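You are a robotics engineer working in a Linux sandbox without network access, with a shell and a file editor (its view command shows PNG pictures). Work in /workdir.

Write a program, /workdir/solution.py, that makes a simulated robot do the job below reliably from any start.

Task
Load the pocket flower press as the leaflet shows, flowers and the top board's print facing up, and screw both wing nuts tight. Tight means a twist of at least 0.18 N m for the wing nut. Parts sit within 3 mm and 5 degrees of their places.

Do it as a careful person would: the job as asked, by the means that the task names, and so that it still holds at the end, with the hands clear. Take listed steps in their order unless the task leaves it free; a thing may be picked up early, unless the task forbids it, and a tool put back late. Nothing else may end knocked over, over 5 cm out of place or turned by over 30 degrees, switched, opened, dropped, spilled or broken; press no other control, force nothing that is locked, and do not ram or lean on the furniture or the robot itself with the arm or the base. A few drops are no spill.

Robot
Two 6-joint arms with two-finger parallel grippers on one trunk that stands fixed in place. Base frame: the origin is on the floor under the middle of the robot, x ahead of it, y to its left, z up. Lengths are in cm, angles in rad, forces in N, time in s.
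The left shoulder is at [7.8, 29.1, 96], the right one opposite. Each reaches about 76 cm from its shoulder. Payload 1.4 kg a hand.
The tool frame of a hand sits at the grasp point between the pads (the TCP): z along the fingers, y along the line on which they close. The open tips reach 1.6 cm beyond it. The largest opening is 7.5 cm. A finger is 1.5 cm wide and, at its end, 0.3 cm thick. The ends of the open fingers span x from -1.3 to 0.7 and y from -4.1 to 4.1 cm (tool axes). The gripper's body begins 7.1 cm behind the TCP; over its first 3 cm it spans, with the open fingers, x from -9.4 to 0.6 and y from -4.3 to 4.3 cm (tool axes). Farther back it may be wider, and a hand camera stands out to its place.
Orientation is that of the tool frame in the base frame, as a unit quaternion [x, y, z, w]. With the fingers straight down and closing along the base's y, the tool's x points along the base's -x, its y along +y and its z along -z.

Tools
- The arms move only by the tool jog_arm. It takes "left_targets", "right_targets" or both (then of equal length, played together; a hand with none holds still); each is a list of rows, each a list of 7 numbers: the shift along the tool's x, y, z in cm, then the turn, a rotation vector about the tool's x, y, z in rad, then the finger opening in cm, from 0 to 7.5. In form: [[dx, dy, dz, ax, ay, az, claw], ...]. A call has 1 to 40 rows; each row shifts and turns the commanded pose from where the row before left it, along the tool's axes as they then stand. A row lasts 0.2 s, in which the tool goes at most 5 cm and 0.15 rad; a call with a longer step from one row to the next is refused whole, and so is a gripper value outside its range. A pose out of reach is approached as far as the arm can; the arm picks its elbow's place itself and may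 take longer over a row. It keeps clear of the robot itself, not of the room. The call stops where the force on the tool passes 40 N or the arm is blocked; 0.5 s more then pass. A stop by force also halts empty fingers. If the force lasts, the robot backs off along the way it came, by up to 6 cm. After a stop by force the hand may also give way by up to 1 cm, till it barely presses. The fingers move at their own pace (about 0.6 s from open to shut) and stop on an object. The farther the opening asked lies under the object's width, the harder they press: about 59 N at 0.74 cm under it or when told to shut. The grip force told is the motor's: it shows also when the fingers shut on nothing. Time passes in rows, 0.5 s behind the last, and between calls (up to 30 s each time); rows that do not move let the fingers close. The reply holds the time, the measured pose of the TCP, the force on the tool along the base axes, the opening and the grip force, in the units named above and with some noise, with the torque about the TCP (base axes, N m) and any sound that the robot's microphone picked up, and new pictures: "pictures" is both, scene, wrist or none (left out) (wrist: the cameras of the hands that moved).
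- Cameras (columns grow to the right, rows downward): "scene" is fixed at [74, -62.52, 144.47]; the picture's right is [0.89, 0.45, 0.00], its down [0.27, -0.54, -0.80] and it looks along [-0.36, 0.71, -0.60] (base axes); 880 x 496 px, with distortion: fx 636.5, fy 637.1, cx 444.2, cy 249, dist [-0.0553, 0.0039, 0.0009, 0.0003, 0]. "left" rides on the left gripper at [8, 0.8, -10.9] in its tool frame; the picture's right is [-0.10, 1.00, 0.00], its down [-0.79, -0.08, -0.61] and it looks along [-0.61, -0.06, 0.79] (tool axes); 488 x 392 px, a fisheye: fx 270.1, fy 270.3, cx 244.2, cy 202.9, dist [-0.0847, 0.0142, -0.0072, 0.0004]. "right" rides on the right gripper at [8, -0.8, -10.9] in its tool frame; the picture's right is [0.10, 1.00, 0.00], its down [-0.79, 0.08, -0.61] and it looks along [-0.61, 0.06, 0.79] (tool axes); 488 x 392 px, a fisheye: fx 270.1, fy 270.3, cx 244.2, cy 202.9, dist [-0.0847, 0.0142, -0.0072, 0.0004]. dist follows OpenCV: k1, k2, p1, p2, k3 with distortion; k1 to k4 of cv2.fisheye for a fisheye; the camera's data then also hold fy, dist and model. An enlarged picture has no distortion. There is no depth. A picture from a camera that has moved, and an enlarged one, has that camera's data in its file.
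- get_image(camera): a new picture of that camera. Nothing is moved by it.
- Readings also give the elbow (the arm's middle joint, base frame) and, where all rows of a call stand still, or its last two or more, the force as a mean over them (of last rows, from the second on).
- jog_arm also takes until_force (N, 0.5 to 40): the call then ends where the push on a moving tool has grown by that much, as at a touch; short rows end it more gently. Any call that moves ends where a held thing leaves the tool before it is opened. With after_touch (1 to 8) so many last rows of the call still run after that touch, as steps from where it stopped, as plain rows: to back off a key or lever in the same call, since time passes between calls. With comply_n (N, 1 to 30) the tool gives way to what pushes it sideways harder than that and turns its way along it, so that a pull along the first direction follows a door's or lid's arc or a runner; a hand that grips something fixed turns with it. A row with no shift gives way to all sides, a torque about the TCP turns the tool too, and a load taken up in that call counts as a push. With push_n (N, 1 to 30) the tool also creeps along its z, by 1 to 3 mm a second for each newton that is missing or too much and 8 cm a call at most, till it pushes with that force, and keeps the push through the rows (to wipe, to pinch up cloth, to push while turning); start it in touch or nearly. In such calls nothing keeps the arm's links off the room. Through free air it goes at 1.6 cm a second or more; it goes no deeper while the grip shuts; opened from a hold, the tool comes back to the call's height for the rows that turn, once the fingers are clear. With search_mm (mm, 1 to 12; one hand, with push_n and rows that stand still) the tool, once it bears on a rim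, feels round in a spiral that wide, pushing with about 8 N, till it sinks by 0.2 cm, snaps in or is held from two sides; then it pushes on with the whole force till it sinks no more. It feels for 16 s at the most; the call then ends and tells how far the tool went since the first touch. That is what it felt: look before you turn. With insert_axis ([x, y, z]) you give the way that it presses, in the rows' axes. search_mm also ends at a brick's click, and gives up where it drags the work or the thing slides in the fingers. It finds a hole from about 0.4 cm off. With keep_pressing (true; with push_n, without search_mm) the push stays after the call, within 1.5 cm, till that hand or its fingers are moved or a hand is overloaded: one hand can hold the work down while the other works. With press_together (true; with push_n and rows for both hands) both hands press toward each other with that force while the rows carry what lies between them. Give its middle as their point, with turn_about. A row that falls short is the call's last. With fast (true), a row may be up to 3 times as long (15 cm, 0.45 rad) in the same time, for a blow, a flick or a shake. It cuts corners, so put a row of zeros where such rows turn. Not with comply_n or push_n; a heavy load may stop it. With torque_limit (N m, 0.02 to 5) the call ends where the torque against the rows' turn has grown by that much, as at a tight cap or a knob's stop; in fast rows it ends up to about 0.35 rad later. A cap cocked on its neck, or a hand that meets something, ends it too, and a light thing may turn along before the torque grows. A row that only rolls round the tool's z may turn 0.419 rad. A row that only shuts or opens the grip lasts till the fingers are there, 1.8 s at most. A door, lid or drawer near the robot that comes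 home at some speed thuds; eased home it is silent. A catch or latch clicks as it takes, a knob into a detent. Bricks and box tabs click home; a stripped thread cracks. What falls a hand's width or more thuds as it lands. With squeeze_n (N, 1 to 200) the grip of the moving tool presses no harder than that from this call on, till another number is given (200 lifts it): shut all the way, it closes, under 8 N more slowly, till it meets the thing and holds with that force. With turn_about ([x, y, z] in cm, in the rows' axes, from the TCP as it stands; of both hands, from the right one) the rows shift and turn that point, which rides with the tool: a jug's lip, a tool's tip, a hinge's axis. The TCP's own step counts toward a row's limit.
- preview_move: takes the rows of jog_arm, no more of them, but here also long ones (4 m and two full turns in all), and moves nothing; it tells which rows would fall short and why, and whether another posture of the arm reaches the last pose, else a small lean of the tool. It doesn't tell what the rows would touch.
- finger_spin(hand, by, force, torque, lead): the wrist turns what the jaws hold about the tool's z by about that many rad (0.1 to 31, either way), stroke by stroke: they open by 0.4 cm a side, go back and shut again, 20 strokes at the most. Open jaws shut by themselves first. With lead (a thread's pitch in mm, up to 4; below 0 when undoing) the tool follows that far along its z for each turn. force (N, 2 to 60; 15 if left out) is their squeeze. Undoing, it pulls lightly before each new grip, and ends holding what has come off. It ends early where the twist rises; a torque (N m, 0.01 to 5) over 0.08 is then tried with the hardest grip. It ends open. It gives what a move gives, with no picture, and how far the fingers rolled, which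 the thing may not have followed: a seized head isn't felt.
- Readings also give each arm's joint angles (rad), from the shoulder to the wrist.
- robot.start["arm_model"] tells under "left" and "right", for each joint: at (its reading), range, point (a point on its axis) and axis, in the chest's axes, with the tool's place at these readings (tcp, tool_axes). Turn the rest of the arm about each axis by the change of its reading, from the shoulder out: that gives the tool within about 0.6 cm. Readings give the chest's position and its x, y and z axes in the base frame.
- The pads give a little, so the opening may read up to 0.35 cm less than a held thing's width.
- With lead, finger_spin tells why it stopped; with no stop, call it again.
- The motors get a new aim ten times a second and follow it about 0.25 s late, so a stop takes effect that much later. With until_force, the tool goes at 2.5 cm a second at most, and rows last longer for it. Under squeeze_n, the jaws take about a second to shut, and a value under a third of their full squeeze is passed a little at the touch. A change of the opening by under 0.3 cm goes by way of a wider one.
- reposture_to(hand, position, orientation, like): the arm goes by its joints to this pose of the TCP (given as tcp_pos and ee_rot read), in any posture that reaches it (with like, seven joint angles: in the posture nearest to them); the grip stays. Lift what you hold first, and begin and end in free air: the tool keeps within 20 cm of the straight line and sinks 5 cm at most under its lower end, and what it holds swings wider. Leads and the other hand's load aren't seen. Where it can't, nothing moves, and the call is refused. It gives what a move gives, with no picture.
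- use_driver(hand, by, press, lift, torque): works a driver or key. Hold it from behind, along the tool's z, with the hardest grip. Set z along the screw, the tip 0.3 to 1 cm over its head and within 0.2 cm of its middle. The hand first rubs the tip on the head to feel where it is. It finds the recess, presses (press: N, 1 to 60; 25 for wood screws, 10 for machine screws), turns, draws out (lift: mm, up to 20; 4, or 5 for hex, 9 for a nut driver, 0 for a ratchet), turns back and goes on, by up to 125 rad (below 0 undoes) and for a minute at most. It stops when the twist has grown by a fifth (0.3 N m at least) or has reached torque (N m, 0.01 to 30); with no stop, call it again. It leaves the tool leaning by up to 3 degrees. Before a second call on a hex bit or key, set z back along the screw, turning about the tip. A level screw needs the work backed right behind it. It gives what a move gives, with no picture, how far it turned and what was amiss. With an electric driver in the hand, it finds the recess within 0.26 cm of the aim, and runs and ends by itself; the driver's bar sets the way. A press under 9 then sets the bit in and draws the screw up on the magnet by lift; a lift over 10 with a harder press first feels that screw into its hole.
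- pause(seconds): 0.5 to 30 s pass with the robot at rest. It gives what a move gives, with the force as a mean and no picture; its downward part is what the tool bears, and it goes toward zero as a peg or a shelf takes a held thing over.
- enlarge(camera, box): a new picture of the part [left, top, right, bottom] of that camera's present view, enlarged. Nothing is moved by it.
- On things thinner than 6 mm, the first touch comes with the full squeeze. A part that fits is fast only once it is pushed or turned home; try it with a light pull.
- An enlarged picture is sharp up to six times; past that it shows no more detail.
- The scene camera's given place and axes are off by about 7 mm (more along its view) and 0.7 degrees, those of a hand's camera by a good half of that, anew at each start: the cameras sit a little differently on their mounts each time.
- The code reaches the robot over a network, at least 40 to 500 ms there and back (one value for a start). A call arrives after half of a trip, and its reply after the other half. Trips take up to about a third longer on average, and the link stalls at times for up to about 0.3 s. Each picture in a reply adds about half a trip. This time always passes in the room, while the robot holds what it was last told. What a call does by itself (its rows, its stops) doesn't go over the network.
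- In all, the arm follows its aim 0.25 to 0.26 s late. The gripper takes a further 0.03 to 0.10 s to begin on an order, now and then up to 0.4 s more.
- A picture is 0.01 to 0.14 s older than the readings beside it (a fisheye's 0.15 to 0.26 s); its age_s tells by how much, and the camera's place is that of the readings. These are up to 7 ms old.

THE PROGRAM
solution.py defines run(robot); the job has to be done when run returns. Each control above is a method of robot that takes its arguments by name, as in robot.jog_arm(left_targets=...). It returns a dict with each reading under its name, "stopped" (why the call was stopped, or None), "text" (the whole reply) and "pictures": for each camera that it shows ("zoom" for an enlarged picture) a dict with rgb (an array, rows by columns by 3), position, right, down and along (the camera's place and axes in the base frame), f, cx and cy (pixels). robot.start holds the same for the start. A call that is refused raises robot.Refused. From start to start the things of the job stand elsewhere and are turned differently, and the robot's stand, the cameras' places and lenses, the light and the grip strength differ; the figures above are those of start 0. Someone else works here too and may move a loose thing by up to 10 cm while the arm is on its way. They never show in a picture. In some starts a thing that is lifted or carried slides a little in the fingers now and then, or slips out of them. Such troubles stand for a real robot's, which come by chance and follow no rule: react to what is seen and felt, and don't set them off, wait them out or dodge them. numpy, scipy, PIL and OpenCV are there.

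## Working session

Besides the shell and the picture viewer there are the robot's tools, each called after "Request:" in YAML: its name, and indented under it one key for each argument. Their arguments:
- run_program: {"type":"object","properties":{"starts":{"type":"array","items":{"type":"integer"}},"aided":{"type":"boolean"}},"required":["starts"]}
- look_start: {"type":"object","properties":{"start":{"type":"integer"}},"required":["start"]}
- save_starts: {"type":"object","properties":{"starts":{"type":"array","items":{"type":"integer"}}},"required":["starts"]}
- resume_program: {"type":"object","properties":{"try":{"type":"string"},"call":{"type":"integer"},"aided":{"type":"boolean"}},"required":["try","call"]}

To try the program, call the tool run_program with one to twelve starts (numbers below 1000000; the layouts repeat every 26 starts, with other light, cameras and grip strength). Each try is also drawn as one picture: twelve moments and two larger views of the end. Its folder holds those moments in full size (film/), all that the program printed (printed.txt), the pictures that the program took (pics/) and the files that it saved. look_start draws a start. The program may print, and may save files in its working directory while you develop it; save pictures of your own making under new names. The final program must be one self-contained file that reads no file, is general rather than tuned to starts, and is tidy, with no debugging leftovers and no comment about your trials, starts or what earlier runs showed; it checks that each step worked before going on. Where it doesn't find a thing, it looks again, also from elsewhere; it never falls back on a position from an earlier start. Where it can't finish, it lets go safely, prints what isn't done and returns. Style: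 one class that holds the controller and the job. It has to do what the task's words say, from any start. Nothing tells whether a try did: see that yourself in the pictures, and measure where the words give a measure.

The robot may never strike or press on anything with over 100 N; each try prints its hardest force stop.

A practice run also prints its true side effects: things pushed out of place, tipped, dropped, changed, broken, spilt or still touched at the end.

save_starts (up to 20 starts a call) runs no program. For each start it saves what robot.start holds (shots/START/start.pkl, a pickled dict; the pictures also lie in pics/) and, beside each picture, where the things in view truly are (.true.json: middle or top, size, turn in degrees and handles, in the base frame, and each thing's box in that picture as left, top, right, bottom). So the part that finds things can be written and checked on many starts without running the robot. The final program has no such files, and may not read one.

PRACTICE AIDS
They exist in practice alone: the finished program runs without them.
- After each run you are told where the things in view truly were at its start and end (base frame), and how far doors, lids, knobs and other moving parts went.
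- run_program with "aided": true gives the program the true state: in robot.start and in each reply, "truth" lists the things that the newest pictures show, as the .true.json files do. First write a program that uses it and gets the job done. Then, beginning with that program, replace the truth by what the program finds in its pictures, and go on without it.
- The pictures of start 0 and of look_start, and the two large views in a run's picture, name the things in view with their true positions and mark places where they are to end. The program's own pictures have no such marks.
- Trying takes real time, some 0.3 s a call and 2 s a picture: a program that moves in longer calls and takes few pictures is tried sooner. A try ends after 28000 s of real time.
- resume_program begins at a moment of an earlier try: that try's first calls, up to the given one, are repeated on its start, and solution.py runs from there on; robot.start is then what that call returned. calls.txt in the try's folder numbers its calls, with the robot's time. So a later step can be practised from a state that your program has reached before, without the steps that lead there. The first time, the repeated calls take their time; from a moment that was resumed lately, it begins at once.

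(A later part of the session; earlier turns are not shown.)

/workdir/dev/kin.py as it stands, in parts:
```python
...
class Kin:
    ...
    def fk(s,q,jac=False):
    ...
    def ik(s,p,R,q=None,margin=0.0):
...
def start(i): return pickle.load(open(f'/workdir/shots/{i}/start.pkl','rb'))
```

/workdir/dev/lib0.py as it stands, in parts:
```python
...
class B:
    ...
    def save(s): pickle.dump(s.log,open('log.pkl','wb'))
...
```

Request:
run_program:
  starts: [0]
  aided: true

```text
start 0: the program ran to its end; ended at 71 s after 59 calls; force stops 0; side effects: none; picture: runs/004_start0/film.png
truly, at the start (base frame, cm): pocket press base middle [43.3, 8.3, 78.9], turned -52.0 degrees; fern blotter middle [62.3, -2.9, 77.8], turned -16.0 degrees; vent card middle [46.7, 17.7, 77.8], turned -45.0 degrees; daisy blotter middle [31.7, 37.3, 77.8], turned -48.0 degrees; vent card middle [32.8, 0.4, 77.8], turned -57.0 degrees; top board middle [39.1, 42.6, 78.1], turned -37.0 degrees; thick washer middle [45.5, -10.2, 78.0], turned -30.0 degrees; thick washer middle [50.3, -13.0, 78.0], turned -30.0 degrees; wing nut middle [47.7, -6.4, 77.7], turned -30.0 degrees; wing nut middle [52.5, -9.2, 77.7], turned -30.0 degrees; waxed sheet middle [23.3, 27.6, 76.0], turned 135.0 degrees; drying rest middle [32.8, 0.4, 76.8], turned -57.0 degrees; drying rest middle [46.7, 17.7, 76.8], turned -45.0 degrees; drying rest middle [39.1, 42.6, 76.8], turned -37.0 degrees; peg board middle [49.0, -9.7, 77.0], turned -30.0 degrees; paper cup middle [27.4, 52.9, 80.5], turned 135.0 degrees
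truly, at the end (base frame, cm): pocket press base middle [43.3, 8.3, 78.9], turned -52.0 degrees; fern blotter middle [62.3, -2.9, 77.8], turned -16.0 degrees; vent card middle [46.7, 17.7, 77.8], turned -45.0 degrees; daisy blotter middle [31.7, 37.3, 77.8], turned -48.0 degrees; vent card middle [32.8, 0.4, 77.8], turned -57.0 degrees; top board middle [39.1, 42.6, 78.1], turned -37.0 degrees; thick washer middle [45.5, -10.2, 78.0], turned -30.0 degrees; thick washer middle [50.3, -13.0, 78.0], turned -30.0 degrees; wing nut middle [47.7, -6.4, 77.7], turned -30.0 degrees; wing nut middle [52.5, -9.2, 77.7], turned -30.0 degrees; drying rest middle [32.8, 0.4, 76.8], turned -57.0 degrees; drying rest middle [31.7, 37.3, 76.8], turned -48.0 degrees; peg board middle [49.0, -9.7, 77.0], turned -30.0 degrees; waxed sheet middle [23.3, 27.6, 76.0], turned 135.0 degrees; drying rest middle [39.1, 42.6, 76.8], turned -37.0 degrees; drying rest middle [46.7, 17.7, 76.8], turned -45.0 degrees
 F [0.8, -0.7, -0.6] T [0.01, 0.0, -0.02] w 7.5 0.1 
39 (0, 0, 0.1) l t 35.8 pos [43.34  8.48 85.34] err [ 0.04  0.18 -0.26] rot [0.2  0.16 0.05] F [-1.8, 1.2, -0.9] T [-0.04, -0.05, -0.03] w 7.5 0.0 
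40 (0, 0, -0.1) l t 36.7 pos [43.36  8.47 85.34] err [ 0.06  0.17 -0.16] rot [0.15 0.05 0.05] F [0.9, -1.1, -1.5] T [0.03, -0.02, 0.0] w 7.5 0.1 
41 (0, 0, -0.1) l t 37.7 pos [43.36  8.43 85.33] err [ 0.06  0.13 -0.07] rot [0.15 0.05 0.05] F [3.0, -1.8, 0.4] T [0.03, 0.01, -0.02] w 7.5 0.0 
42 (0, 0, -0.1) l t 38.7 pos [43.37  8.43 85.3 ] err [0.07 0.13 0.  ] rot [0.26 0.   0.05] F [1.9, -1.4, 0.1] T [0.03, -0.03, -0.01] w 7.5 0.1 
43 (0, 0, -0.1) l t 39.7 pos [43.38  8.45 85.29] err [0.08 0.15 0.09] rot [0.26 0.   0.05] F [0.6, -0.2, 0.3] T [-0.01, 0.03, -0.01] w 7.5 0.2 
44 (0, 0, -0.1) l t 40.6 pos [43.41  8.42 85.25] err [0.11 0.12 0.15] rot [ 0.1  -0.05  0.05] F [2.8, -1.5, 0.4] T [0.06, 0.04, 0.01] w 7.5 0.0 
45 (0, 0, -0.1) l t 41.6 pos [43.38  8.45 85.15] err [0.08 0.15 0.15] rot [ 0.1  -0.05  0.05] F [3.1, -1.5, 1.1] T [0.01, 0.01, 0.0] w 7.5 0.2 
46 shut l t 43.8 pos [43.37  8.44 85.07] err [0.07 0.14 0.07] rot [0.26 0.   0.05] F [3.1, -1.8, 1.0] T [0.01, 0.07, -0.02] w 0.0 45.1 
48 5.2 l t 46.1 pos [43.42  8.45 84.97] err [ 0.12  0.15 -0.03] rot [ 0.1  -0.05  0.05] F [3.2, -1.5, -0.1] T [0.05, 0.01, 0.0] w 5.17 0.1 
50 pitch20 l t 47.9 pos [43.1   8.23 87.48] err [-0.2  -0.07 -0.52] rot [0.93 1.13 0.16] F [6.6, -4.1, 0.7] T [0.06, 0.03, 0.04] w 5.17 0.0 
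51 yaw+60 l t 50.8 pos [43.18  7.95 88.34] err [-0.12 -0.35  0.34] rot [-0.75 -0.74 -0.55] F [-5.0, 0.9, -0.5] T [-0.06, 0.01, -0.04] w 5.17 0.0 
52 yaw-60 l t 55.2 pos [43.23  8.38 87.42] err [-0.07  0.08 -0.58] rot [0.34 0.92 0.65] F [3.6, -1.9, -0.2] T [-0.01, -0.03, 0.01] w 5.17 0.2 
53 away l t 59.5 pos [35.51 29.8  94.67] err [ 0.51 -0.2  -0.33] rot [ 0.11 -0.11 -0.69] F [3.9, -1.2, 1.1] T [0.01, -0.04, -0.07] w 5.17 0.1 
54 right r t 63.9 pos [42.4   5.41 88.98] err [-0.9  -2.89  0.98] rot [ 0.77 -0.25  2.87] F [5.9, 3.9, 1.5] T [0.01, 0.1, 0.03] w 7.5 0.1 
55 right r t 65.1 pos [42.21  5.21 88.37] err [-1.09 -3.09  0.37] rot [  1.26   9.72 -78.51] F [1.8, 1.3, -0.3] T [0.01, 0.07, -0.05] w 7.5 0.1 
56 peg r t 67.3 pos [32.26 -0.73 85.94] err [-16.74   8.97   1.94] rot [ -0.09   4.66 -46.81] F [-2.3, -2.2, -1.0] T [0.05, -0.04, 0.08] w 7.5 0.0 
58 peg r t 71.0 pos [32.11 -0.47 86.76] err [-16.89   9.23   2.76] rot [  0.99   4.98 -47.75] F [-3.8, -2.9, -0.5] T [-0.02, 0.03, -0.03] w 7.5 0.0
```

```bash
cd /workdir; d=$(ls -d runs/*|tail -1); cat $d/printed.txt | cut -c1-260; ls $d $d/pics | tr '\n' ' '
```

```text
[{'name': 'pocket press base', 'centre': [43.3, 8.3, 78.9], 'size': [16.0, 7.2, 5.8], 'yaw': -52.0, 'tilt': 0, 'foot_top_z': [76.0, 81.8]}, {'name': 'fern blotter', 'centre': [62.3, -2.9, 77.8], 'size': [16.0, 5.2, 0.4], 'yaw': -16.0, 'tilt': 0, 'foot_top_z': 
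1 above l t 2.5 pos [43.56  8.51 92.26] err [0.26 0.21 0.26] rot [-0.2  -0.67  0.56] F [-10.0, 6.3, -2.7] T [-0.04, -0.09, 0.04] w 7.5 0.0 
clock: 2.5
left_tcp_pos: [43.56, 8.51, 92.26]
left_ee_rot: [0.434, 0.901, 0.001, 0.006]
left_ft_force: [-10.0, 6.3, -2.7]
left_torque: [-0.04, -0.09, 0.04]
left_width: 7.5
left_finger_force: 0.0
left_joint angles: [0.555, 0.869, 0.0, 0.813, 1.45, 1.574, -0.342]
left_elbow: [24.8, 18.31, 113.1]
right_tcp_pos: [27.28, -44.73, 97.99]
right_ee_rot: [0.002, 1.0, -0.007, 0.0]
right_ft_force: [0.4, 0.4, 0.1]
right_torque: [-0.04, 0.01, 0.02]
right_width: 7.5
right_finger_force: 0.0
right_joint angles: [-0.515, 0.086, 0.0, 1.737, 1.312, 1.585, -0.511]
right_elbow: [9.69, -32.09, 122.3]
left joints allow a turn about the tool's z of: [1.745, -2.443]
chest position: [-0.01, 0.02, 96.0]
chest axes: [[1.0, 0.0, 0.0], [0.0, 1.0, 0.0], [0.0, 0.0, 1.0]]
2 zero l t 3.5 pos [43.6   8.47 92.28] err [0.3  0.17 0.28] rot [-0.2  -0.67  0.56] F [-3.5, 2.2, -1.0] T [0.0, -0.09, -0.02] w 7.5 0.0 
3 zero l t 4.4 pos [43.6   8.47 92.28] err [0.3  0.17 0.28] rot [-0.2  -0.67  0.56] F [-3.6, 2.1, -0.7] T [0.02, -0.02, 0.04] w 7.5 0.0 
0.42 times; it has an f, cx and cy of its own
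dict_keys(['stopped', 'text', '0.42 times; it has an f, cx and cy of its own', 'truth', 'pictures'])
5 low l t 5.9 pos [43.59  8.33 85.42] err [0.29 0.03 0.42] rot [-0.05 -0.36  0.56] F [2.2, -1.0, 1.9] T [0.03, 0.01, 0.01] w 7.5 0.0 
10 (0.1, 0, 0) l t 7.5 pos [43.57  8.33 85.41] err [0.17 0.03 0.41] rot [-0.1  -0.46  0.41] F [2.6, -1.0, 0.8] T [0.05, -0.02, 0.0] w 7.5 0.1 
11 (0.1, 0, 0) l t 8.5 pos [43.56  8.35 85.4 ] err [0.06 0.05 0.4 ] rot [ 0.   -0.26  0.56] F [-0.7, 1.4, 0.9] T [-0.01, -0.01, 0.04] w 7.5 0.0 
12 (0.1, 0, 0) l t 9.5 pos [43.56  8.36 85.4 ] err [-0.04  0.06  0.4 ] rot [ 0.   -0.26  0.56] F [-3.1, 2.3, 0.0] T [-0.01, 0.02, 0.03] w 7.5 0.2 
13 (0.1, 0, 0) l t 10.5 pos [43.66  8.37 85.39] err [-0.04  0.07  0.39] rot [-0.05 -0.36  0.41] F [-5.9, 3.5, -1.3] T [0.03, -0.03, 0.02] w 7.5 0.0 
14 (0.1, 0, 0) l t 11.4 pos [43.89  8.27 85.44] err [ 0.09 -0.03  0.44] rot [-0.15 -0.57  0.41] F [-5.6, 3.0, -0.2] T [0.01, -0.02, 0.08] w 7.5 0.0 
15 (0.1, 0, 0) l t 12.4 pos [43.95  8.29 85.38] err [ 0.05 -0.01  0.38] rot [-0.15 -0.57  0.41] F [-5.2, 2.6, 0.1] T [-0.01, -0.05, 0.09] w 7.5 0.0 
16 (-0.1, 0, 0) l t 13.4 pos [43.92  8.16 85.39] err [ 0.12 -0.14  0.39] rot [-0.15 -0.57  0.3 ] F [1.7, -1.0, -0.3] T [0.03, -0.01, 0.01] w 7.5 0.1 
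17 (-0.1, 0, 0) l t 14.4 pos [43.84  8.26 85.24] err [ 0.14 -0.04  0.24] rot [-0.05 -0.36  0.3 ] F [-0.1, 0.5, 1.6] T [0.0, -0.02, 0.02] w 7.5 0.0 
18 (-0.1, 0, 0) l t 15.3 pos [43.66  8.39 85.08] err [0.06 0.09 0.08] rot [ 0.1  -0.05  0.3 ] F [3.2, -1.3, 0.8] T [0.06, 0.03, 0.01] w 7.5 0.1 
19 (-0.1, 0, 0) l t 16.3 pos [43.54  8.42 84.95] err [ 0.04  0.12 -0.05] rot [0.2  0.16 0.3 ] F [3.5, -1.8, 1.6] T [0.06, 0.01, 0.02] w 7.5 0.1 
20 (-0.1, 0, 0) l t 17.3 pos [43.54  8.42 84.95] err [ 0.14  0.12 -0.05] rot [0.2  0.16 0.3 ] F [3.9, -2.6, 1.2] T [0.06, 0.01, -0.01] w 7.5 0.1 
21 (-0.1, 0, 0) l t 18.3 pos [43.3   8.5  84.66] err [ 0.    0.2  -0.34] rot [0.56 0.62 0.2 ] F [4.7, -2.8, 0.1] T [0.06, 0.03, 0.0] w 7.5 0.0 
22 (0, 0.1, 0) l t 19.2 pos [43.3   8.5  84.66] err [ 0.    0.1  -0.34] rot [0.56 0.62 0.2 ] F [4.2, -2.7, 0.0] T [0.04, 0.01, -0.01] w 7.5 0.1 
23 (0, 0.1, 0) l t 20.2 pos [43.19  8.68 84.44] err [-0.11  0.18 -0.56] rot [0.76 0.78 0.3 ] F [4.4, -3.1, 0.4] T [0.03, 0.05, 0.01] w 7.5 0.0 
24 (0, 0.1, 0) l t 21.2 pos [43.18  8.73 84.49] err [-0.12  0.13 -0.51] rot [0.66 0.83 0.3 ] F [5.6, -3.1, 0.0] T [0.06, 0.04, 0.0] w 7.5 0.0 
25 (0, 0.1, 0) l t 22.1 pos [43.16  8.8  84.48] err [-0.14  0.1  -0.52] rot [0.66 0.83 0.3 ] F [4.3, -3.9, 0.7] T [0.03, 0.03, 0.05] w 7.5 0.2 
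26 (0, 0.1, 0) l t 23.1 pos [43.13  8.85 84.47] err [-0.17  0.05 -0.53] rot [0.66 0.83 0.3 ] F [4.9, -2.6, -0.3] T [0.05, 0.01, 0.02] w 7.5 0.0 
27 (0, 0.1, 0) l t 24.1 pos [43.07  8.89 84.47] err [-0.23 -0.01 -0.53] rot [0.66 0.83 0.3 ] F [5.2, -3.0, -0.1] T [0.07, 0.04, 0.03] w 7.5 0.2 
28 (0, -0.1, 0) l t 25.1 pos [43.06  8.87 84.46] err [-0.24  0.07 -0.54] rot [0.66 0.83 0.3 ] F [4.6, -3.0, -0.2] T [0.06, 0.0, 0.04] w 7.5 0.1 
29 (0, -0.1, 0) l t 26.0 pos [43.01  8.87 84.47] err [-0.29  0.17 -0.53] rot [0.66 0.83 0.2 ] F [0.0, -1.1, -0.8] T [0.0, -0.02, 0.04] w 7.5 0.1 
30 (0, -0.1, 0) l t 27.0 pos [43.    8.82 84.47] err [-0.3   0.22 -0.53] rot [0.66 0.83 0.2 ] F [-1.5, 0.7, -1.3] T [0.06, 0.01, -0.02] w 7.5 0.0 
31 (0, -0.1, 0) l t 28.0 pos [42.99  8.8  84.48] err [-0.31  0.3  -0.52] rot [0.66 0.83 0.2 ] F [-0.9, 1.1, -0.4] T [0.02, 0.02, 0.06] w 7.5 0.1 
32 (0, -0.1, 0) l t 29.0 pos [43.07  8.69 84.59] err [-0.23  0.29 -0.41] rot [0.56 0.62 0.05] F [-2.4, 2.1, -0.1] T [0.02, -0.06, -0.01] w 7.5 0.0 
33 (0, -0.1, 0) l t 29.9 pos [43.29  8.5  84.82] err [-0.01  0.2  -0.18] rot [0.31 0.11 0.05] F [-3.7, 3.3, -1.2] T [0.03, -0.05, -0.03] w 7.5 0.0 
34 (0, 0, 0.1) l t 30.9 pos [43.28  8.49 84.84] err [-0.02  0.19 -0.26] rot [0.2  0.16 0.05] F [-0.4, 1.2, -1.6] T [0.0, -0.03, -0.04] w 7.5 0.0 
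35 (0, 0, 0.1) l t 31.9 pos [43.3   8.5  84.91] err [ 0.    0.2  -0.29] rot [0.2  0.16 0.05] F [-2.9, 2.4, -0.8] T [-0.02, -0.06, 0.01] w 7.5 0.1 
36 (0, 0, 0.1) l t 32.8 pos [43.39  8.42 85.18] err [ 0.09  0.12 -0.12] rot [ 0.1  -0.05  0.05] F [-3.5, 2.3, -0.8] T [-0.01, -0.04, -0.01] w 7.5 0.2 
37 (0, 0, 0.1) l t 33.8 pos [43.43  8.43 85.28] err [ 0.13  0.13 -0.12] rot [ 0.1  -0.05  0.05] F [-2.2, 0.4, -0.2] T [-0.02, -0.06, -0.01] w 7.5 0.0 
38 (0, 0, 0.1) l t 34.8 pos [43.41  8.48 85.29] err [ 0.11  0.18 -0.21] rot [ 0.1  -0.05  0.05] F [0.8, -0.7, -0.6] T [0.01, 0.0, -0.02] w 7.5 0.1 
39 (0, 0, 0.1) l t 35.8 pos [43.34  8.48 85.34] err [ 0.04  0.18 -0.26] rot [0.2  0.16 0.05] F [-1.8, 1.2, -0.9] T [-0.04, -0.05, -0.03] w 7.5 0.0 
40 (0, 0, -0.1) l t 36.7 pos [43.36  8.47 85.34] err [ 0.06  0.17 -0.16] rot [0.15 0.05 0.05] F [0.9, -1.1, -1.5] T [0.03, -0.02, 0.0] w 7.5 0.1 
41 (0, 0, -0.1) l t 37.7 pos [43.36  8.43 85.33] err [ 0.06  0.13 -0.07] rot [0.15 0.05 0.05] F [3.0, -1.8, 0.4] T [0.03, 0.01, -0.02] w 7.5 0.0 
42 (0, 0, -0.1) l t 38.7 pos [43.37  8.43 85.3 ] err [0.07 0.13 0.  ] rot [0.26 0.   0.05] F [1.9, -1.4, 0.1] T [0.03, -0.03, -0.01] w 7.5 0.1 
43 (0, 0, -0.1) l t 39.7 pos [43.38  8.45 85.29] err [0.08 0.15 0.09] rot [0.26 0.   0.05] F [0.6, -0.2, 0.3] T [-0.01, 0.03, -0.01] w 7.5 0.2 
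44 (0, 0, -0.1) l t 40.6 pos [43.41  8.42 85.25] err [0.11 0.12 0.15] rot [ 0.1  -0.05  0.05] F [2.8, -1.5, 0.4] T [0.06, 0.04, 0.01] w 7.5 0.0 
45 (0, 0, -0.1) l t 41.6 pos [43.38  8.45 85.15] err [0.08 0.15 0.15] rot [ 0.1  -0.05  0.05] F [3.1, -1.5, 1.1] T [0.01, 0.01, 0.0] w 7.5 0.2 
46 shut l t 43.8 pos [43.37  8.44 85.07] err [0.07 0.14 0.07] rot [0.26 0.   0.05] F [3.1, -1.8, 1.0] T [0.01, 0.07, -0.02] w 0.0 45.1 
48 5.2 l t 46.1 pos [43.42  8.45 84.97] err [ 0.12  0.15 -0.03] rot [ 0.1  -0.05  0.05] F [3.2, -1.5, -0.1] T [0.05, 0.01, 0.0] w 5.17 0.1 
50 pitch20 l t 47.9 pos [43.1   8.23 87.48] err [-0.2  -0.07 -0.52] rot [0.93 1.13 0.16] F [6.6, -4.1, 0.7] T [0.06, 0.03, 0.04] w 5.17 0.0 
51 yaw+60 l t 50.8 pos [43.18  7.95 88.34] err [-0.12 -0.35  0.34] rot [-0.75 -0.74 -0.55] F [-5.0, 0.9, -0.5] T [-0.06, 0.01, -0.04] w 5.17 0.0 
52 yaw-60 l t 55.2 pos [43.23  8.38 87.42] err [-0.07  0.08 -0.58] rot [0.34 0.92 0.65] F [3.6, -1.9, -0.2] T [-0.01, -0.03, 0.01] w 5.17 0.2 
53 away l t 59.5 pos [35.51 29.8  94.67] err [ 0.51 -0.2  -0.33] rot [ 0.11 -0.11 -0.69] F [3.9, -1.2, 1.1] T [0.01, -0.04, -0.07] w 5.17 0.1 
54 right r t 63.9 pos [42.4   5.41 88.98] err [-0.9  -2.89  0.98] rot [ 0.77 -0.25  2.87] F [5.9, 3.9, 1.5] T [0.01, 0.1, 0.03] w 7.5 0.1 
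55 right r t 65.1 pos [42.21  5.21 88.37] err [-1.09 -3.09  0.37] rot [  1.26   9.72 -78.51] F [1.8, 1.3, -0.3] T [0.01, 0.07, -0.05] w 7.5 0.1 
56 peg r t 67.3 pos [32.26 -0.73 85.94] err [-16.74   8.97   1.94] rot [ -0.09   4.66 -46.81] F [-2.3, -2.2, -1.0] T [0.05, -0.04, 0.08] w 7.5 0.0 
58 peg r t 71.0 pos [32.11 -0.47 86.76] err [-16.89   9.23   2.76] rot [  0.99   4.98 -47.75] F [-3.8, -2.9, -0.5] T [-0.02, 0.03, -0.03] w 7.5 0.0 
runs/004_start0: calls.txt film film.png log.pkl pics printed.txt solution.py  runs/004_start0/pics: 000_left.json 000_left.png 000_right.json 000_right.png 000_scene.json 000_scene.png 001_left.json 001_left.png 004_zoom.json 004_zoom.png 005_left.json 005_left.png 005_scene.json 005_scene.png 006_zoom.json 006_zoom.png 007_zoom.json 007_zoom.png 008_zoom.json 008_zoom.png 009_zoom.json 009_zoom.png 052_left.json 052_left.png 053_zoom.json 053_zoom.png 054_left.json 054_left.png 056_zoom.json 056_zoom.png 057_left.json 057_left.png 057_scene.json 057_scene.png 058_left.json 058_left.png 058_scene.json 058_scene.png 059_left.json 059_left.png 059_scene.json 059_scene.png 061_right.json 061_right.png 061_scene.json 061_scene.png 062_right.json 062_right.png 062_scene.json 062_scene.png 063_right.json 063_right.png 063_scene.json 063_scene.png 064_zoom.json 064_zoom.png 065_right.json 065_right.png 065_scene.json 065_scene.png 066_zoom.json 066_zoom.png 
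```

```bash
cd /workdir; cat > dev/mont.py <<'E'
import sys,glob
from PIL import Image, ImageDraw
def mont(files,out,cols=3,scale=1.0):
    ims=[Image.open(f).convert('RGB') for f in files]
    w=int(max(i.size[0] for i in ims)*scale);h=int(max(i.size[1] for i in ims)*scale)
    W=Image.new('RGB',(w*cols,h*((len(ims)+cols-1)//cols)))
    for k,(im,f) in enumerate(zip(ims,files)):
        im=im.resize((int(im.size[0]*scale),int(im.size[1]*scale)),Image.LANCZOS)
        ImageDraw.Draw(im).text((4,4),f.split('/')[-1][:-4],fill=(255,0,255),font_size=16)
        W.paste(im,((k%cols)*w,(k//cols)*h))
    W.save(out)
if __name__=='__main__':
    d=sys.argv[1]; cols=int(sys.argv[2]); sc=float(sys.argv[3])
    fs=[f for p in sys.argv[4:] for f in sorted(glob.glob(f'{d}/{p}*.png'))]
    mont(fs,'/workdir/dev/a.png',cols,sc)
E
python3 dev/mont.py runs/004_start0/pics 3 1 001_l 004 005_l 006 007 008 009 052 053 054 056 057_l; for i in 004 006 007 008; do cat runs/004_start0/pics/${i}_zoom.json; echo; done
python3 -c "
import pickle
L=pickle.load(open('runs/004_start0/log.pkl','rb'))
for i in (53,54,55): print(L[i]['stopped'],[l for l in L[i]['text'].split('\n') if not l.startswith(('left_','right_','chest'))])
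"
```

```text
{"position": [39.15, 15.2, 103.13], "right": [0.8389, 0.5441, 0.0074], "down": [0.4231, -0.6606, 0.6203], "along": [0.3423, -0.5173, -0.7843], "f": 113.8, "cx": 243.8, "cy": 243.8, "age_s": 0.22}
{"position": [39.18, 15.04, 96.31], "right": [0.8397, 0.5429, 0.0049], "down": [0.4251, -0.6629, 0.6163], "along": [0.3378, -0.5156, -0.7875], "f": 113.8, "cx": 243.8, "cy": 243.8, "age_s": 0.21}
{"position": [39.18, 15.04, 96.31], "right": [0.8398, 0.5429, 0.0048], "down": [0.4251, -0.6629, 0.6163], "along": [0.3378, -0.5155, -0.7875], "f": 415.0, "cx": 244.3, "cy": 356.1, "age_s": 0.21}
{"position": [39.18, 15.04, 96.31], "right": [0.8398, 0.5429, 0.0048], "down": [0.4251, -0.6629, 0.6163], "along": [0.3377, -0.5155, -0.7876], "f": 809.6, "cx": 244.6, "cy": 775.6, "age_s": 0.2}
None ['clock: 63.9', 'right hand out of reach, approached as far as the arm can: row 19 (row 19: joint 4 at its end (1 is at the shoulder); short by 3.2 cm and 0.052 rad)', "right joints allow a turn about the tool's z of: [0.349, 0.0]"]
None ['clock: 65.1', 'right hand out of reach, approached as far as the arm can: row 3 (row 3: joint 4 at its end (1 is at the shoulder); short by 0.2 cm and 0.052 rad)', "right joints allow a turn about the tool's z of: [0.698, 0.0]"]
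None ['clock: 67.3', 'right hand out of reach, approached as far as the arm can: row 7 (row 7: joint 6 at its end (1 is at the shoulder); short by 0.9 cm and 0.07 rad)', "right joints allow a turn about the tool's z of: [0.0, -4.189]"]
```

View /workdir/dev/a.png

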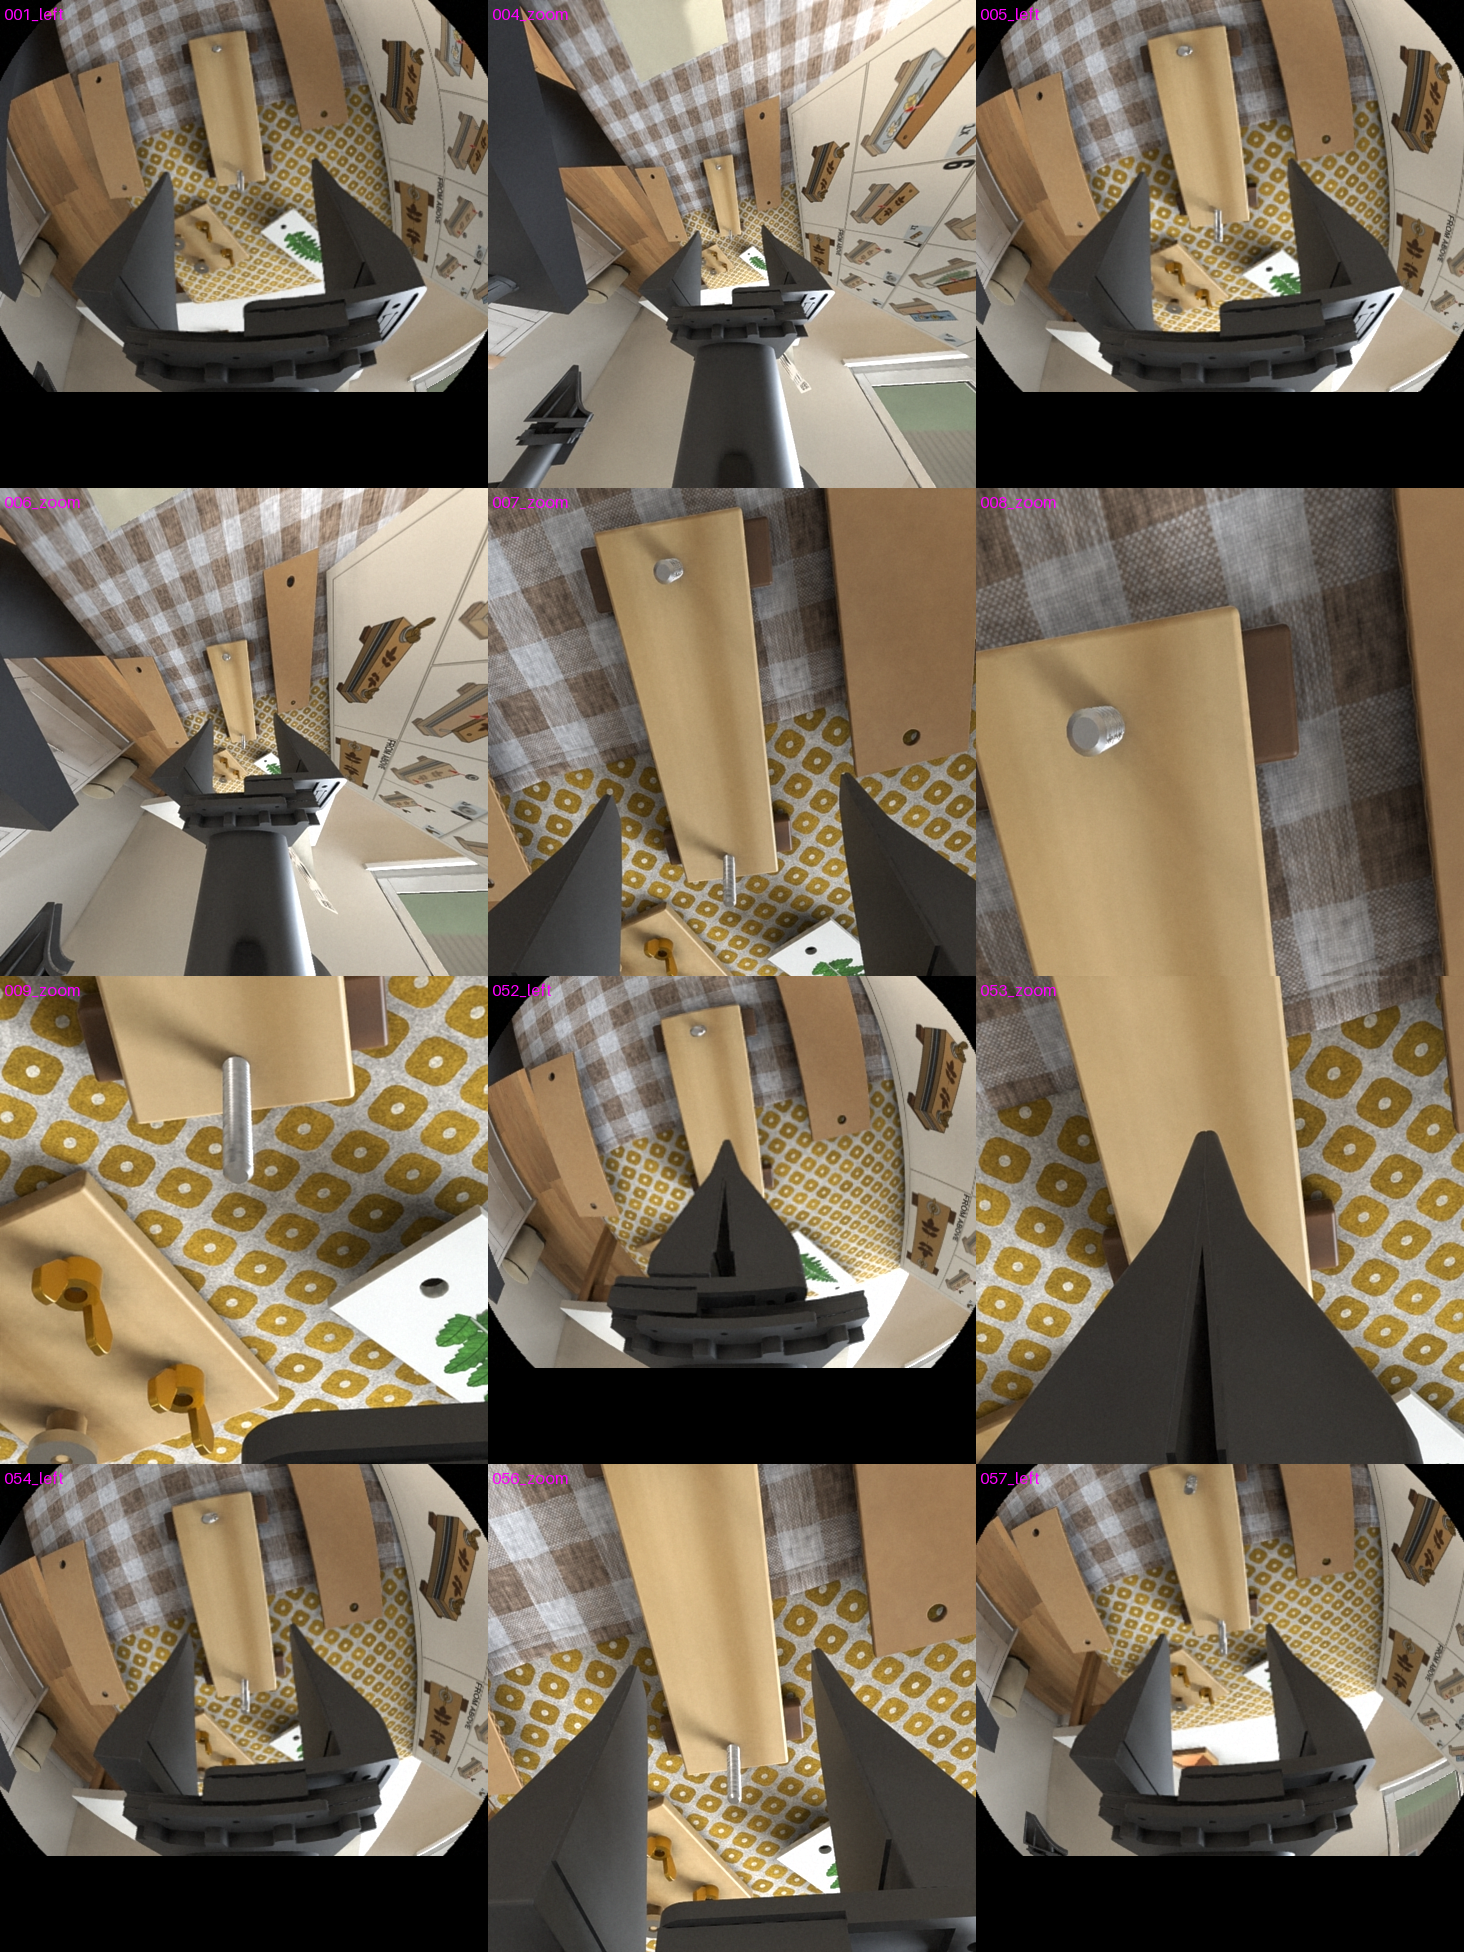

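```bash
cd /workdir/dev; cat > jt.py <<'E'
from kin import *
np.set_printoptions(precision=1,suppress=True,linewidth=200)
L=pickle.load(open('../runs/004_start0/log.pkl','rb')); s=start(0); K=Kin(s,'left'); k=[0,1,3,4,5,6]
q0=None
for i,r in enumerate(L[:53]):
    if r['call'][0]!='jog_arm': continue
    p,R=r['cmd']['left']; qm=np.array(r['left_joint angles'])[k]
    qc,e=K.ik(p,R,qm); 
    for _ in range(3): qc,e=K.ik(p,R,qc)
    pm,Rm=K.fk(qm); q2,_=K.ik(np.array(r['left_tcp_pos']),Rot.from_quat(r['left_ee_rot']).as_matrix(),qm)
    if i==4: q0=qc.copy()
    print(i+1,'dcmd',1000*(qc-(q0 if q0 is not None else qc)),'meas-cmd',1000*(qm-qc),'fkerr mm',10*(pm-r['left_tcp_pos']), r['left_ft_force'])
E
python3 jt.py
```

```text
1 dcmd [0. 0. 0. 0. 0. 0.] meas-cmd [-6.8 -5.6 -0.1 -4.   3.1  3.9] fkerr mm [-0.   0.2 -0.4] [-10.0, 6.3, -2.7]
2 dcmd [0. 0. 0. 0. 0. 0.] meas-cmd [-6.7 -5.6 -3.  -4.   3.1  3.9] fkerr mm [0.1 0.2 0. ] [-3.5, 2.2, -1.0]
3 dcmd [0. 0. 0. 0. 0. 0.] meas-cmd [-6.7 -5.6 -3.  -4.   3.1  3.9] fkerr mm [0.1 0.2 0. ] [-3.6, 2.1, -0.7]
5 dcmd [0. 0. 0. 0. 0. 0.] meas-cmd [ -2.8  -0.2 -16.3  11.9   3.1   3.9] fkerr mm [-0.8  0.2 -0.2] [2.2, -1.0, 1.9]
10 dcmd [-1.1  4.2 -7.7  3.4 -0.  -1.1] meas-cmd [-1.6 -4.5 -8.6  8.4  3.1  5. ] fkerr mm [-0.6  0.2 -0.1] [2.6, -1.0, 0.8]
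11 dcmd [ -2.2   8.5 -15.4   6.8  -0.   -2.2] meas-cmd [-0.5 -8.7 -0.9  5.   3.1  6.1] fkerr mm [-0.5 -0.   0. ] [-0.7, 1.4, 0.9]
12 dcmd [ -3.4  12.7 -23.1  10.2  -0.   -3.4] meas-cmd [  0.6 -13.    6.8   1.6   3.2   7.2] fkerr mm [-0.5 -0.1  0. ] [-3.1, 2.3, 0.0]
13 dcmd [ -4.5  17.1 -31.   13.8  -0.   -4.5] meas-cmd [ -0.3 -14.3   8.7   0.1   3.2   6.3] fkerr mm [-0.2  0.1  0.2] [-5.9, 3.5, -1.3]
14 dcmd [ -5.6  21.5 -39.2  17.6  -0.   -5.6] meas-cmd [ -1.2 -11.8   1.9  -0.7   3.2   5.4] fkerr mm [0.2 0.6 0.1] [-5.6, 3.0, -0.2]
15 dcmd [ -6.7  26.  -47.3  21.2  -0.   -6.7] meas-cmd [ -0.1 -12.2   8.   -4.3   3.2   6.5] fkerr mm [-0.3  0.3 -0.5] [-5.2, 2.6, 0.1]
16 dcmd [ -5.6  21.6 -39.4  17.7  -0.   -5.6] meas-cmd [ 0.8 -7.9 -1.9 -0.8  2.2  5.4] fkerr mm [-0.1  0.4 -0.2] [1.7, -1.0, -0.3]
17 dcmd [ -4.5  17.3 -31.5  14.1  -0.   -4.5] meas-cmd [-0.3 -3.5 -2.8  1.7  2.1  4.3] fkerr mm [-0.7  0.3 -0.2] [-0.1, 0.5, 1.6]
18 dcmd [ -3.3  13.  -23.6  10.5   0.   -3.4] meas-cmd [-1.4  0.8 -1.7  3.3  2.1  3.2] fkerr mm [-0.6  0.1 -0.6] [3.2, -1.3, 0.8]
19 dcmd [ -2.2   8.7 -15.7   7.    0.   -2.2] meas-cmd [-2.5  5.1 -4.6  4.8  2.1  2.1] fkerr mm [-0.1  0.2 -0.4] [3.5, -1.8, 1.6]
20 dcmd [-1.1  4.4 -7.9  3.5 -0.  -1.1] meas-cmd [ -3.6   9.4 -12.3   8.3   2.1   1. ] fkerr mm [-0.1  0.2 -0.4] [3.9, -2.6, 1.2]
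21 dcmd [ 0.   0.1 -0.1  0.  -0.  -0. ] meas-cmd [-2.8 13.7 -8.2  8.8  2.2 -0.1] fkerr mm [-0.4  0.1 -0.1] [4.7, -2.8, 0.1]
22 dcmd [-1.8 -2.6  4.7 -2.1  0.  -1.8] meas-cmd [ -1.   16.3 -13.   11.    2.1   1.7] fkerr mm [-0.4  0.1 -0.1] [4.2, -2.7, 0.0]
23 dcmd [-3.6 -5.4  9.7 -4.4  0.  -3.6] meas-cmd [-1.2 17.1 -5.   7.2  2.1  3.5] fkerr mm [-0.5  0.1 -0. ] [4.4, -3.1, 0.4]
24 dcmd [-5.4 -8.  14.5 -6.5  0.  -5.4] meas-cmd [-1.4 15.7 -4.7  6.4  2.1  4.2] fkerr mm [-0.1  0.4 -0. ] [5.6, -3.1, 0.0]
25 dcmd [ -7.2 -10.6  19.2  -8.6   0.1  -7.2] meas-cmd [ 0.4 17.4 -6.5  6.5  2.1  6. ] fkerr mm [-0.2 -0.1 -0.2] [4.3, -3.9, 0.7]
26 dcmd [ -9.  -13.2  23.9 -10.7   0.1  -9. ] meas-cmd [ 0.2 18.  -5.2  6.6  2.1  7.8] fkerr mm [-0.3  0.6 -0.6] [4.9, -2.6, -0.3]
27 dcmd [-10.8 -15.8  28.6 -12.8   0.1 -10.8] meas-cmd [ 2.  15.6 -2.9  5.7  2.   7.7] fkerr mm [-0.2  0.7 -0.1] [5.2, -3.0, -0.1]
28 dcmd [ -9.  -13.3  24.  -10.8   0.1  -9. ] meas-cmd [ 0.2 13.   1.7  3.6  2.1  5.9] fkerr mm [-0.1  0.9 -0. ] [4.6, -3.0, -0.2]
29 dcmd [ -7.2 -10.7  19.4  -8.7   0.   -7.2] meas-cmd [ 0.4 10.5  6.4  3.5  2.1  4.1] fkerr mm [-0.4  0.4 -0. ] [0.0, -1.1, -0.8]
30 dcmd [-5.4 -8.2 14.7 -6.6  0.  -5.4] meas-cmd [ 0.6  8.  11.   1.5  2.1  2.3] fkerr mm [-0.7  0.1 -0. ] [-1.5, 0.7, -1.3]
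31 dcmd [-3.6 -5.7 10.1 -4.6  0.  -3.6] meas-cmd [-1.2  5.4 15.6 -0.6  2.1  2.5] fkerr mm [-0.7  0.3 -0.1] [-0.9, 1.1, -0.4]
32 dcmd [-1.8 -2.9  5.3 -2.4  0.  -1.8] meas-cmd [-1.   2.7 14.4 -2.7  2.1  0.7] fkerr mm [-0.5 -0.3 -0. ] [-2.4, 2.1, -0.1]
33 dcmd [ 0.  -0.1  0.3 -0.2 -0.  -0. ] meas-cmd [-2.8 -0.1  9.4 -4.9  2.1 -1.1] fkerr mm [-0.3  0.1 -0.3] [-3.7, 3.3, -1.2]
34 dcmd [ 0.  -1.  -2.2  3.1 -0.  -0. ] meas-cmd [-2.8  0.7 11.9 -7.2  2.1 -1.1] fkerr mm [-0.4  0.4 -0.4] [-0.4, 1.2, -1.6]
35 dcmd [ 0.  -1.6 -5.   6.6 -0.  -0. ] meas-cmd [-2.8  1.4  9.7 -4.7  2.2 -1.1] fkerr mm [-0.7  0.3  0.2] [-2.9, 2.4, -0.8]
36 dcmd [ 0.  -2.3 -7.9 10.1 -0.  -0. ] meas-cmd [-2.8  2.   3.6 -3.2  2.1 -1.1] fkerr mm [-0.5  0.4 -0.5] [-3.5, 2.3, -0.8]
37 dcmd [  0.   -2.9 -10.6  13.5   0.   -0. ] meas-cmd [-2.8  2.7  1.3 -3.7  2.1 -1.1] fkerr mm [-0.3 -0.  -0.3] [-2.2, 0.4, -0.2]
38 dcmd [  0.   -3.7 -13.3  16.9  -0.   -0. ] meas-cmd [-2.8  3.4  4.  -3.1  2.1 -1.1] fkerr mm [-0.9 -0.  -0.2] [0.8, -0.7, -0.6]
39 dcmd [  0.   -4.4 -16.   20.3  -0.   -0. ] meas-cmd [-2.8  4.2  6.7 -4.5  2.2 -1.1] fkerr mm [-0.6  0.2 -0.7] [-1.8, 1.2, -0.9]
40 dcmd [  0.   -3.7 -13.3  16.9  -0.   -0. ] meas-cmd [-2.8  3.4  4.  -1.1  2.2 -1.1] fkerr mm [-0.8  0.3 -0.7] [0.9, -1.1, -1.5]
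41 dcmd [  0.   -2.9 -10.7  13.5  -0.   -0. ] meas-cmd [-2.8  2.7  1.4  0.3  2.1 -1.1] fkerr mm [-0.4  0.5 -0.6] [3.0, -1.8, 0.4]
42 dcmd [ 0.  -2.2 -8.  10.2 -0.  -0. ] meas-cmd [-2.8  1.9 -1.3  3.7  2.1 -1.1] fkerr mm [-0.5  0.5 -0.3] [1.9, -1.4, 0.1]
43 dcmd [ 0.  -1.4 -5.4  6.8 -0.  -0. ] meas-cmd [-2.8  1.2 -3.9  7.1  2.1 -1.1] fkerr mm [-0.6  0.3 -0.2] [0.6, -0.2, 0.3]
44 dcmd [ 0.  -0.7 -2.7  3.4 -0.  -0. ] meas-cmd [-2.8  0.4 -6.6  6.5  2.1 -1.1] fkerr mm [-0.1  0.1 -0. ] [2.8, -1.5, 0.4]
45 dcmd [ 0.   0.1 -0.1 -0.  -0.  -0. ] meas-cmd [-2.8 -0.3 -4.2  6.9  2.1 -1.1] fkerr mm [-0.4  0.1 -0.2] [3.1, -1.5, 1.1]
46 dcmd [ 0.   0.  -0.  -0.1 -0.  -0. ] meas-cmd [-2.8 -0.3 -1.3  2.9  3.1 -1.1] fkerr mm [-0.1  0.3 -0.2] [3.1, -1.8, 1.0]
48 dcmd [ 0.  -0.   0.1 -0.1  0.  -0. ] meas-cmd [-2.8 -0.2  2.6 -2.   2.1 -1.1] fkerr mm [-0.6 -0.  -0.2] [3.2, -1.5, -0.1]
50 dcmd [ -48.3 -361.8  483.4 -445.9 -131.6  -26.8] meas-cmd [  4.6  20.5 -12.7  15.7   5.7   5.7] fkerr mm [-0.1  0.5 -0.3] [6.6, -4.1, 0.7]
51 dcmd [-92.9 -47.1 -35.1  82.   -0.  954.3] meas-cmd [  6.1 -20.2  19.8 -18.1  -4.8  -4.4] fkerr mm [0.1 0.4 0.1] [-5.0, 0.9, -0.5]
52 dcmd [  64.6 -174.5  185.7  -11.2    0.  -982.5] meas-cmd [-3.4 18.3 -7.   6.1 -3.9  9.4] fkerr mm [-0.2  0.7 -0.1] [3.6, -1.9, -0.2]
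53 dcmd [-561.  -638.4  591.4   47.     0.   346.5] meas-cmd [  8.3  18.2  -9.7 -11.1   2.1  -5.7] fkerr mm [-0.1  0.1 -0.2] [3.9, -1.2, 1.1]
```

```bash
cd /workdir; mkdir -p src; cat > src/a_geom.py <<'E'
import time
from types import SimpleNamespace as Record

import cv2
import numpy as np
from scipy import ndimage
from scipy.optimize import least_squares
from scipy.spatial.transform import Rotation

UP = np.array([0.0, 0.0, 1.0])
JOINTS = [0, 1, 3, 4, 5, 6]


def unit(v):
    return v / np.maximum(np.linalg.norm(v, axis=-1, keepdims=True), 1e-12)


def wrap(angle, period=2 * np.pi):
    return (angle + period / 2) % period - period / 2


def turn(vector):
    """Rotation matrix of a rotation vector."""
    return cv2.Rodrigues(np.asarray(vector, float))[0]


def turn_vector(matrix):
    return Rotation.from_matrix(matrix).as_rotvec()


def frame(position=(0, 0, 0), rotation=None):
    pose = np.eye(4)
    pose[:3, 3] = position
    if rotation is not None:
        pose[:3, :3] = rotation
    return pose


def inverse(pose):
    return frame(-pose[:3, :3].T @ pose[:3, 3], pose[:3, :3].T)


def apply(pose, points):
    return np.asarray(points, float) @ pose[:3, :3].T + pose[:3, 3]


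def level(position, yaw):
    return frame(position, turn(UP * yaw))


def yaw_of(pose):
    return np.arctan2(pose[1, 0], pose[0, 0])


def shifted(pose, offset):
    return frame(pose[:3, 3] + offset, pose[:3, :3])


def hand_pose(position, heading=0.0, pitch=0.0, roll=0.0):
    """Tool pose with the fingers down, leaning by `pitch` toward `heading`, the camera behind them."""
    rotation = turn(UP * heading) @ turn([roll, 0, 0]) @ turn([0, -pitch, 0])
    return frame(position, rotation @ np.diag([-1.0, 1.0, -1.0]))


def angle_about(axis, a, b):
    return np.arctan2(axis @ np.cross(a, b), a @ b - (a @ axis) * (b @ axis))


def arm_geometry(model, chest):
    arm = Record(at=np.array(model["at"])[JOINTS], limits=np.array(model["range"])[JOINTS],
                 points=np.array(model["point"])[JOINTS] + chest, axes=unit(np.array(model["axis"])[JOINTS]),
                 tool=frame(np.array(model["tcp"]) + chest,
                            Rotation.from_matrix(np.array(model["tool_axes"]).T).as_matrix()))
    arm.wrist = arm.points[5] + arm.axes[5] * ((arm.points[4] - arm.points[5]) @ arm.axes[5])
    return arm


def forward(arm, joints, with_jacobian=False):
    pose, points, axes = np.eye(4), [], []
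    for point, axis, angle in zip(arm.points, arm.axes, joints - arm.at):
        points.append(apply(pose, point))
        axes.append(pose[:3, :3] @ axis)
        rotation = turn(axis * angle)
        pose = pose @ frame(point - rotation @ point, rotation)
    pose = pose @ arm.tool
    if with_jacobian:
        return pose, np.vstack([np.cross(axes, pose[:3, 3] - np.array(points)).T, np.array(axes).T])
    return pose


def joints_for(arm, pose):
    """Closed-form joint angles for a tool pose, and how far (rad) they stay from limits and full stretch."""
    (foot, shoulder, elbow, hinge), (swivel, pitch, _, _, tilt, roll) = arm.points[:4], arm.axes
    move = pose @ inverse(arm.tool)
    wrist = apply(move, arm.wrist)
    q1 = angle_about(swivel, arm.wrist - foot, wrist - foot)
    back = turn(-swivel * q1)
    wrist, rotation = foot + back @ (wrist - foot), back @ move[:3, :3]
    tilt_now = unit(np.cross(pitch, rotation @ roll)) * np.sign(tilt @ np.cross(pitch, roll))
    total = angle_about(pitch, tilt, tilt_now)
    lean = turn(pitch * total)
    q5 = angle_about(tilt_now, lean @ roll, rotation @ roll)
    q6 = angle_about(roll, tilt, turn(-tilt * q5) @ lean.T @ rotation @ tilt)
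    span = wrist - lean @ (arm.wrist - hinge) - shoulder
    upper, lower = elbow - shoulder, hinge - elbow
    a, b = np.linalg.norm(upper), np.linalg.norm(lower)
    cosine = (span @ span - a * a - b * b) / (2 * a * b)
    bend = np.arccos(np.clip(cosine, -1, 1))
    q3 = bend - angle_about(pitch, upper, lower)
    q2 = angle_about(pitch, upper + turn(pitch * q3) @ lower, span)
    joints = arm.at + [q1, q2, q3, wrap(total - q2 - q3), q5, q6]
    joints[5] = wrap(joints[5])
    stretch = (0.985 - cosine) * 2
    return joints, min(stretch, np.min(joints - arm.limits[:, 0]), np.min(arm.limits[:, 1] - joints))
E
cat > dev/t_ik.py <<'E'
import sys,pickle; sys.path.insert(0,'/workdir/src')
from a_geom import *
s=pickle.load(open('/workdir/shots/3/start.pkl','rb'))
rng=np.random.default_rng(0)
for h in ('left','right'):
    A=arm_geometry(s['arm_model'][h],np.array(s['chest position'])); e=[];t=time.time()
    for i in range(300):
        q=rng.uniform([-1,0,0.5,0,1,-2],[1,1.2,2,1.5,2,2]); T=forward(A,q); q2,m=joints_for(A,T); e.append((np.abs(q2-q).max(),np.abs(forward(A,q2)-T).max()))
    print(np.percentile(e,[50,90,100],axis=0),time.time()-t)
E
python3 dev/t_ik.py
```

```text
[[5.58967367e-05 1.25851267e-03]
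 [1.28371703e-04 2.26876308e-03]
 [7.71208644e-04 3.15263641e-03]] 0.13794851303100586
[[0.00010597 0.00276032]
 [0.00023732 0.00442878]
 [0.00048676 0.00656842]] 0.13846540451049805
```

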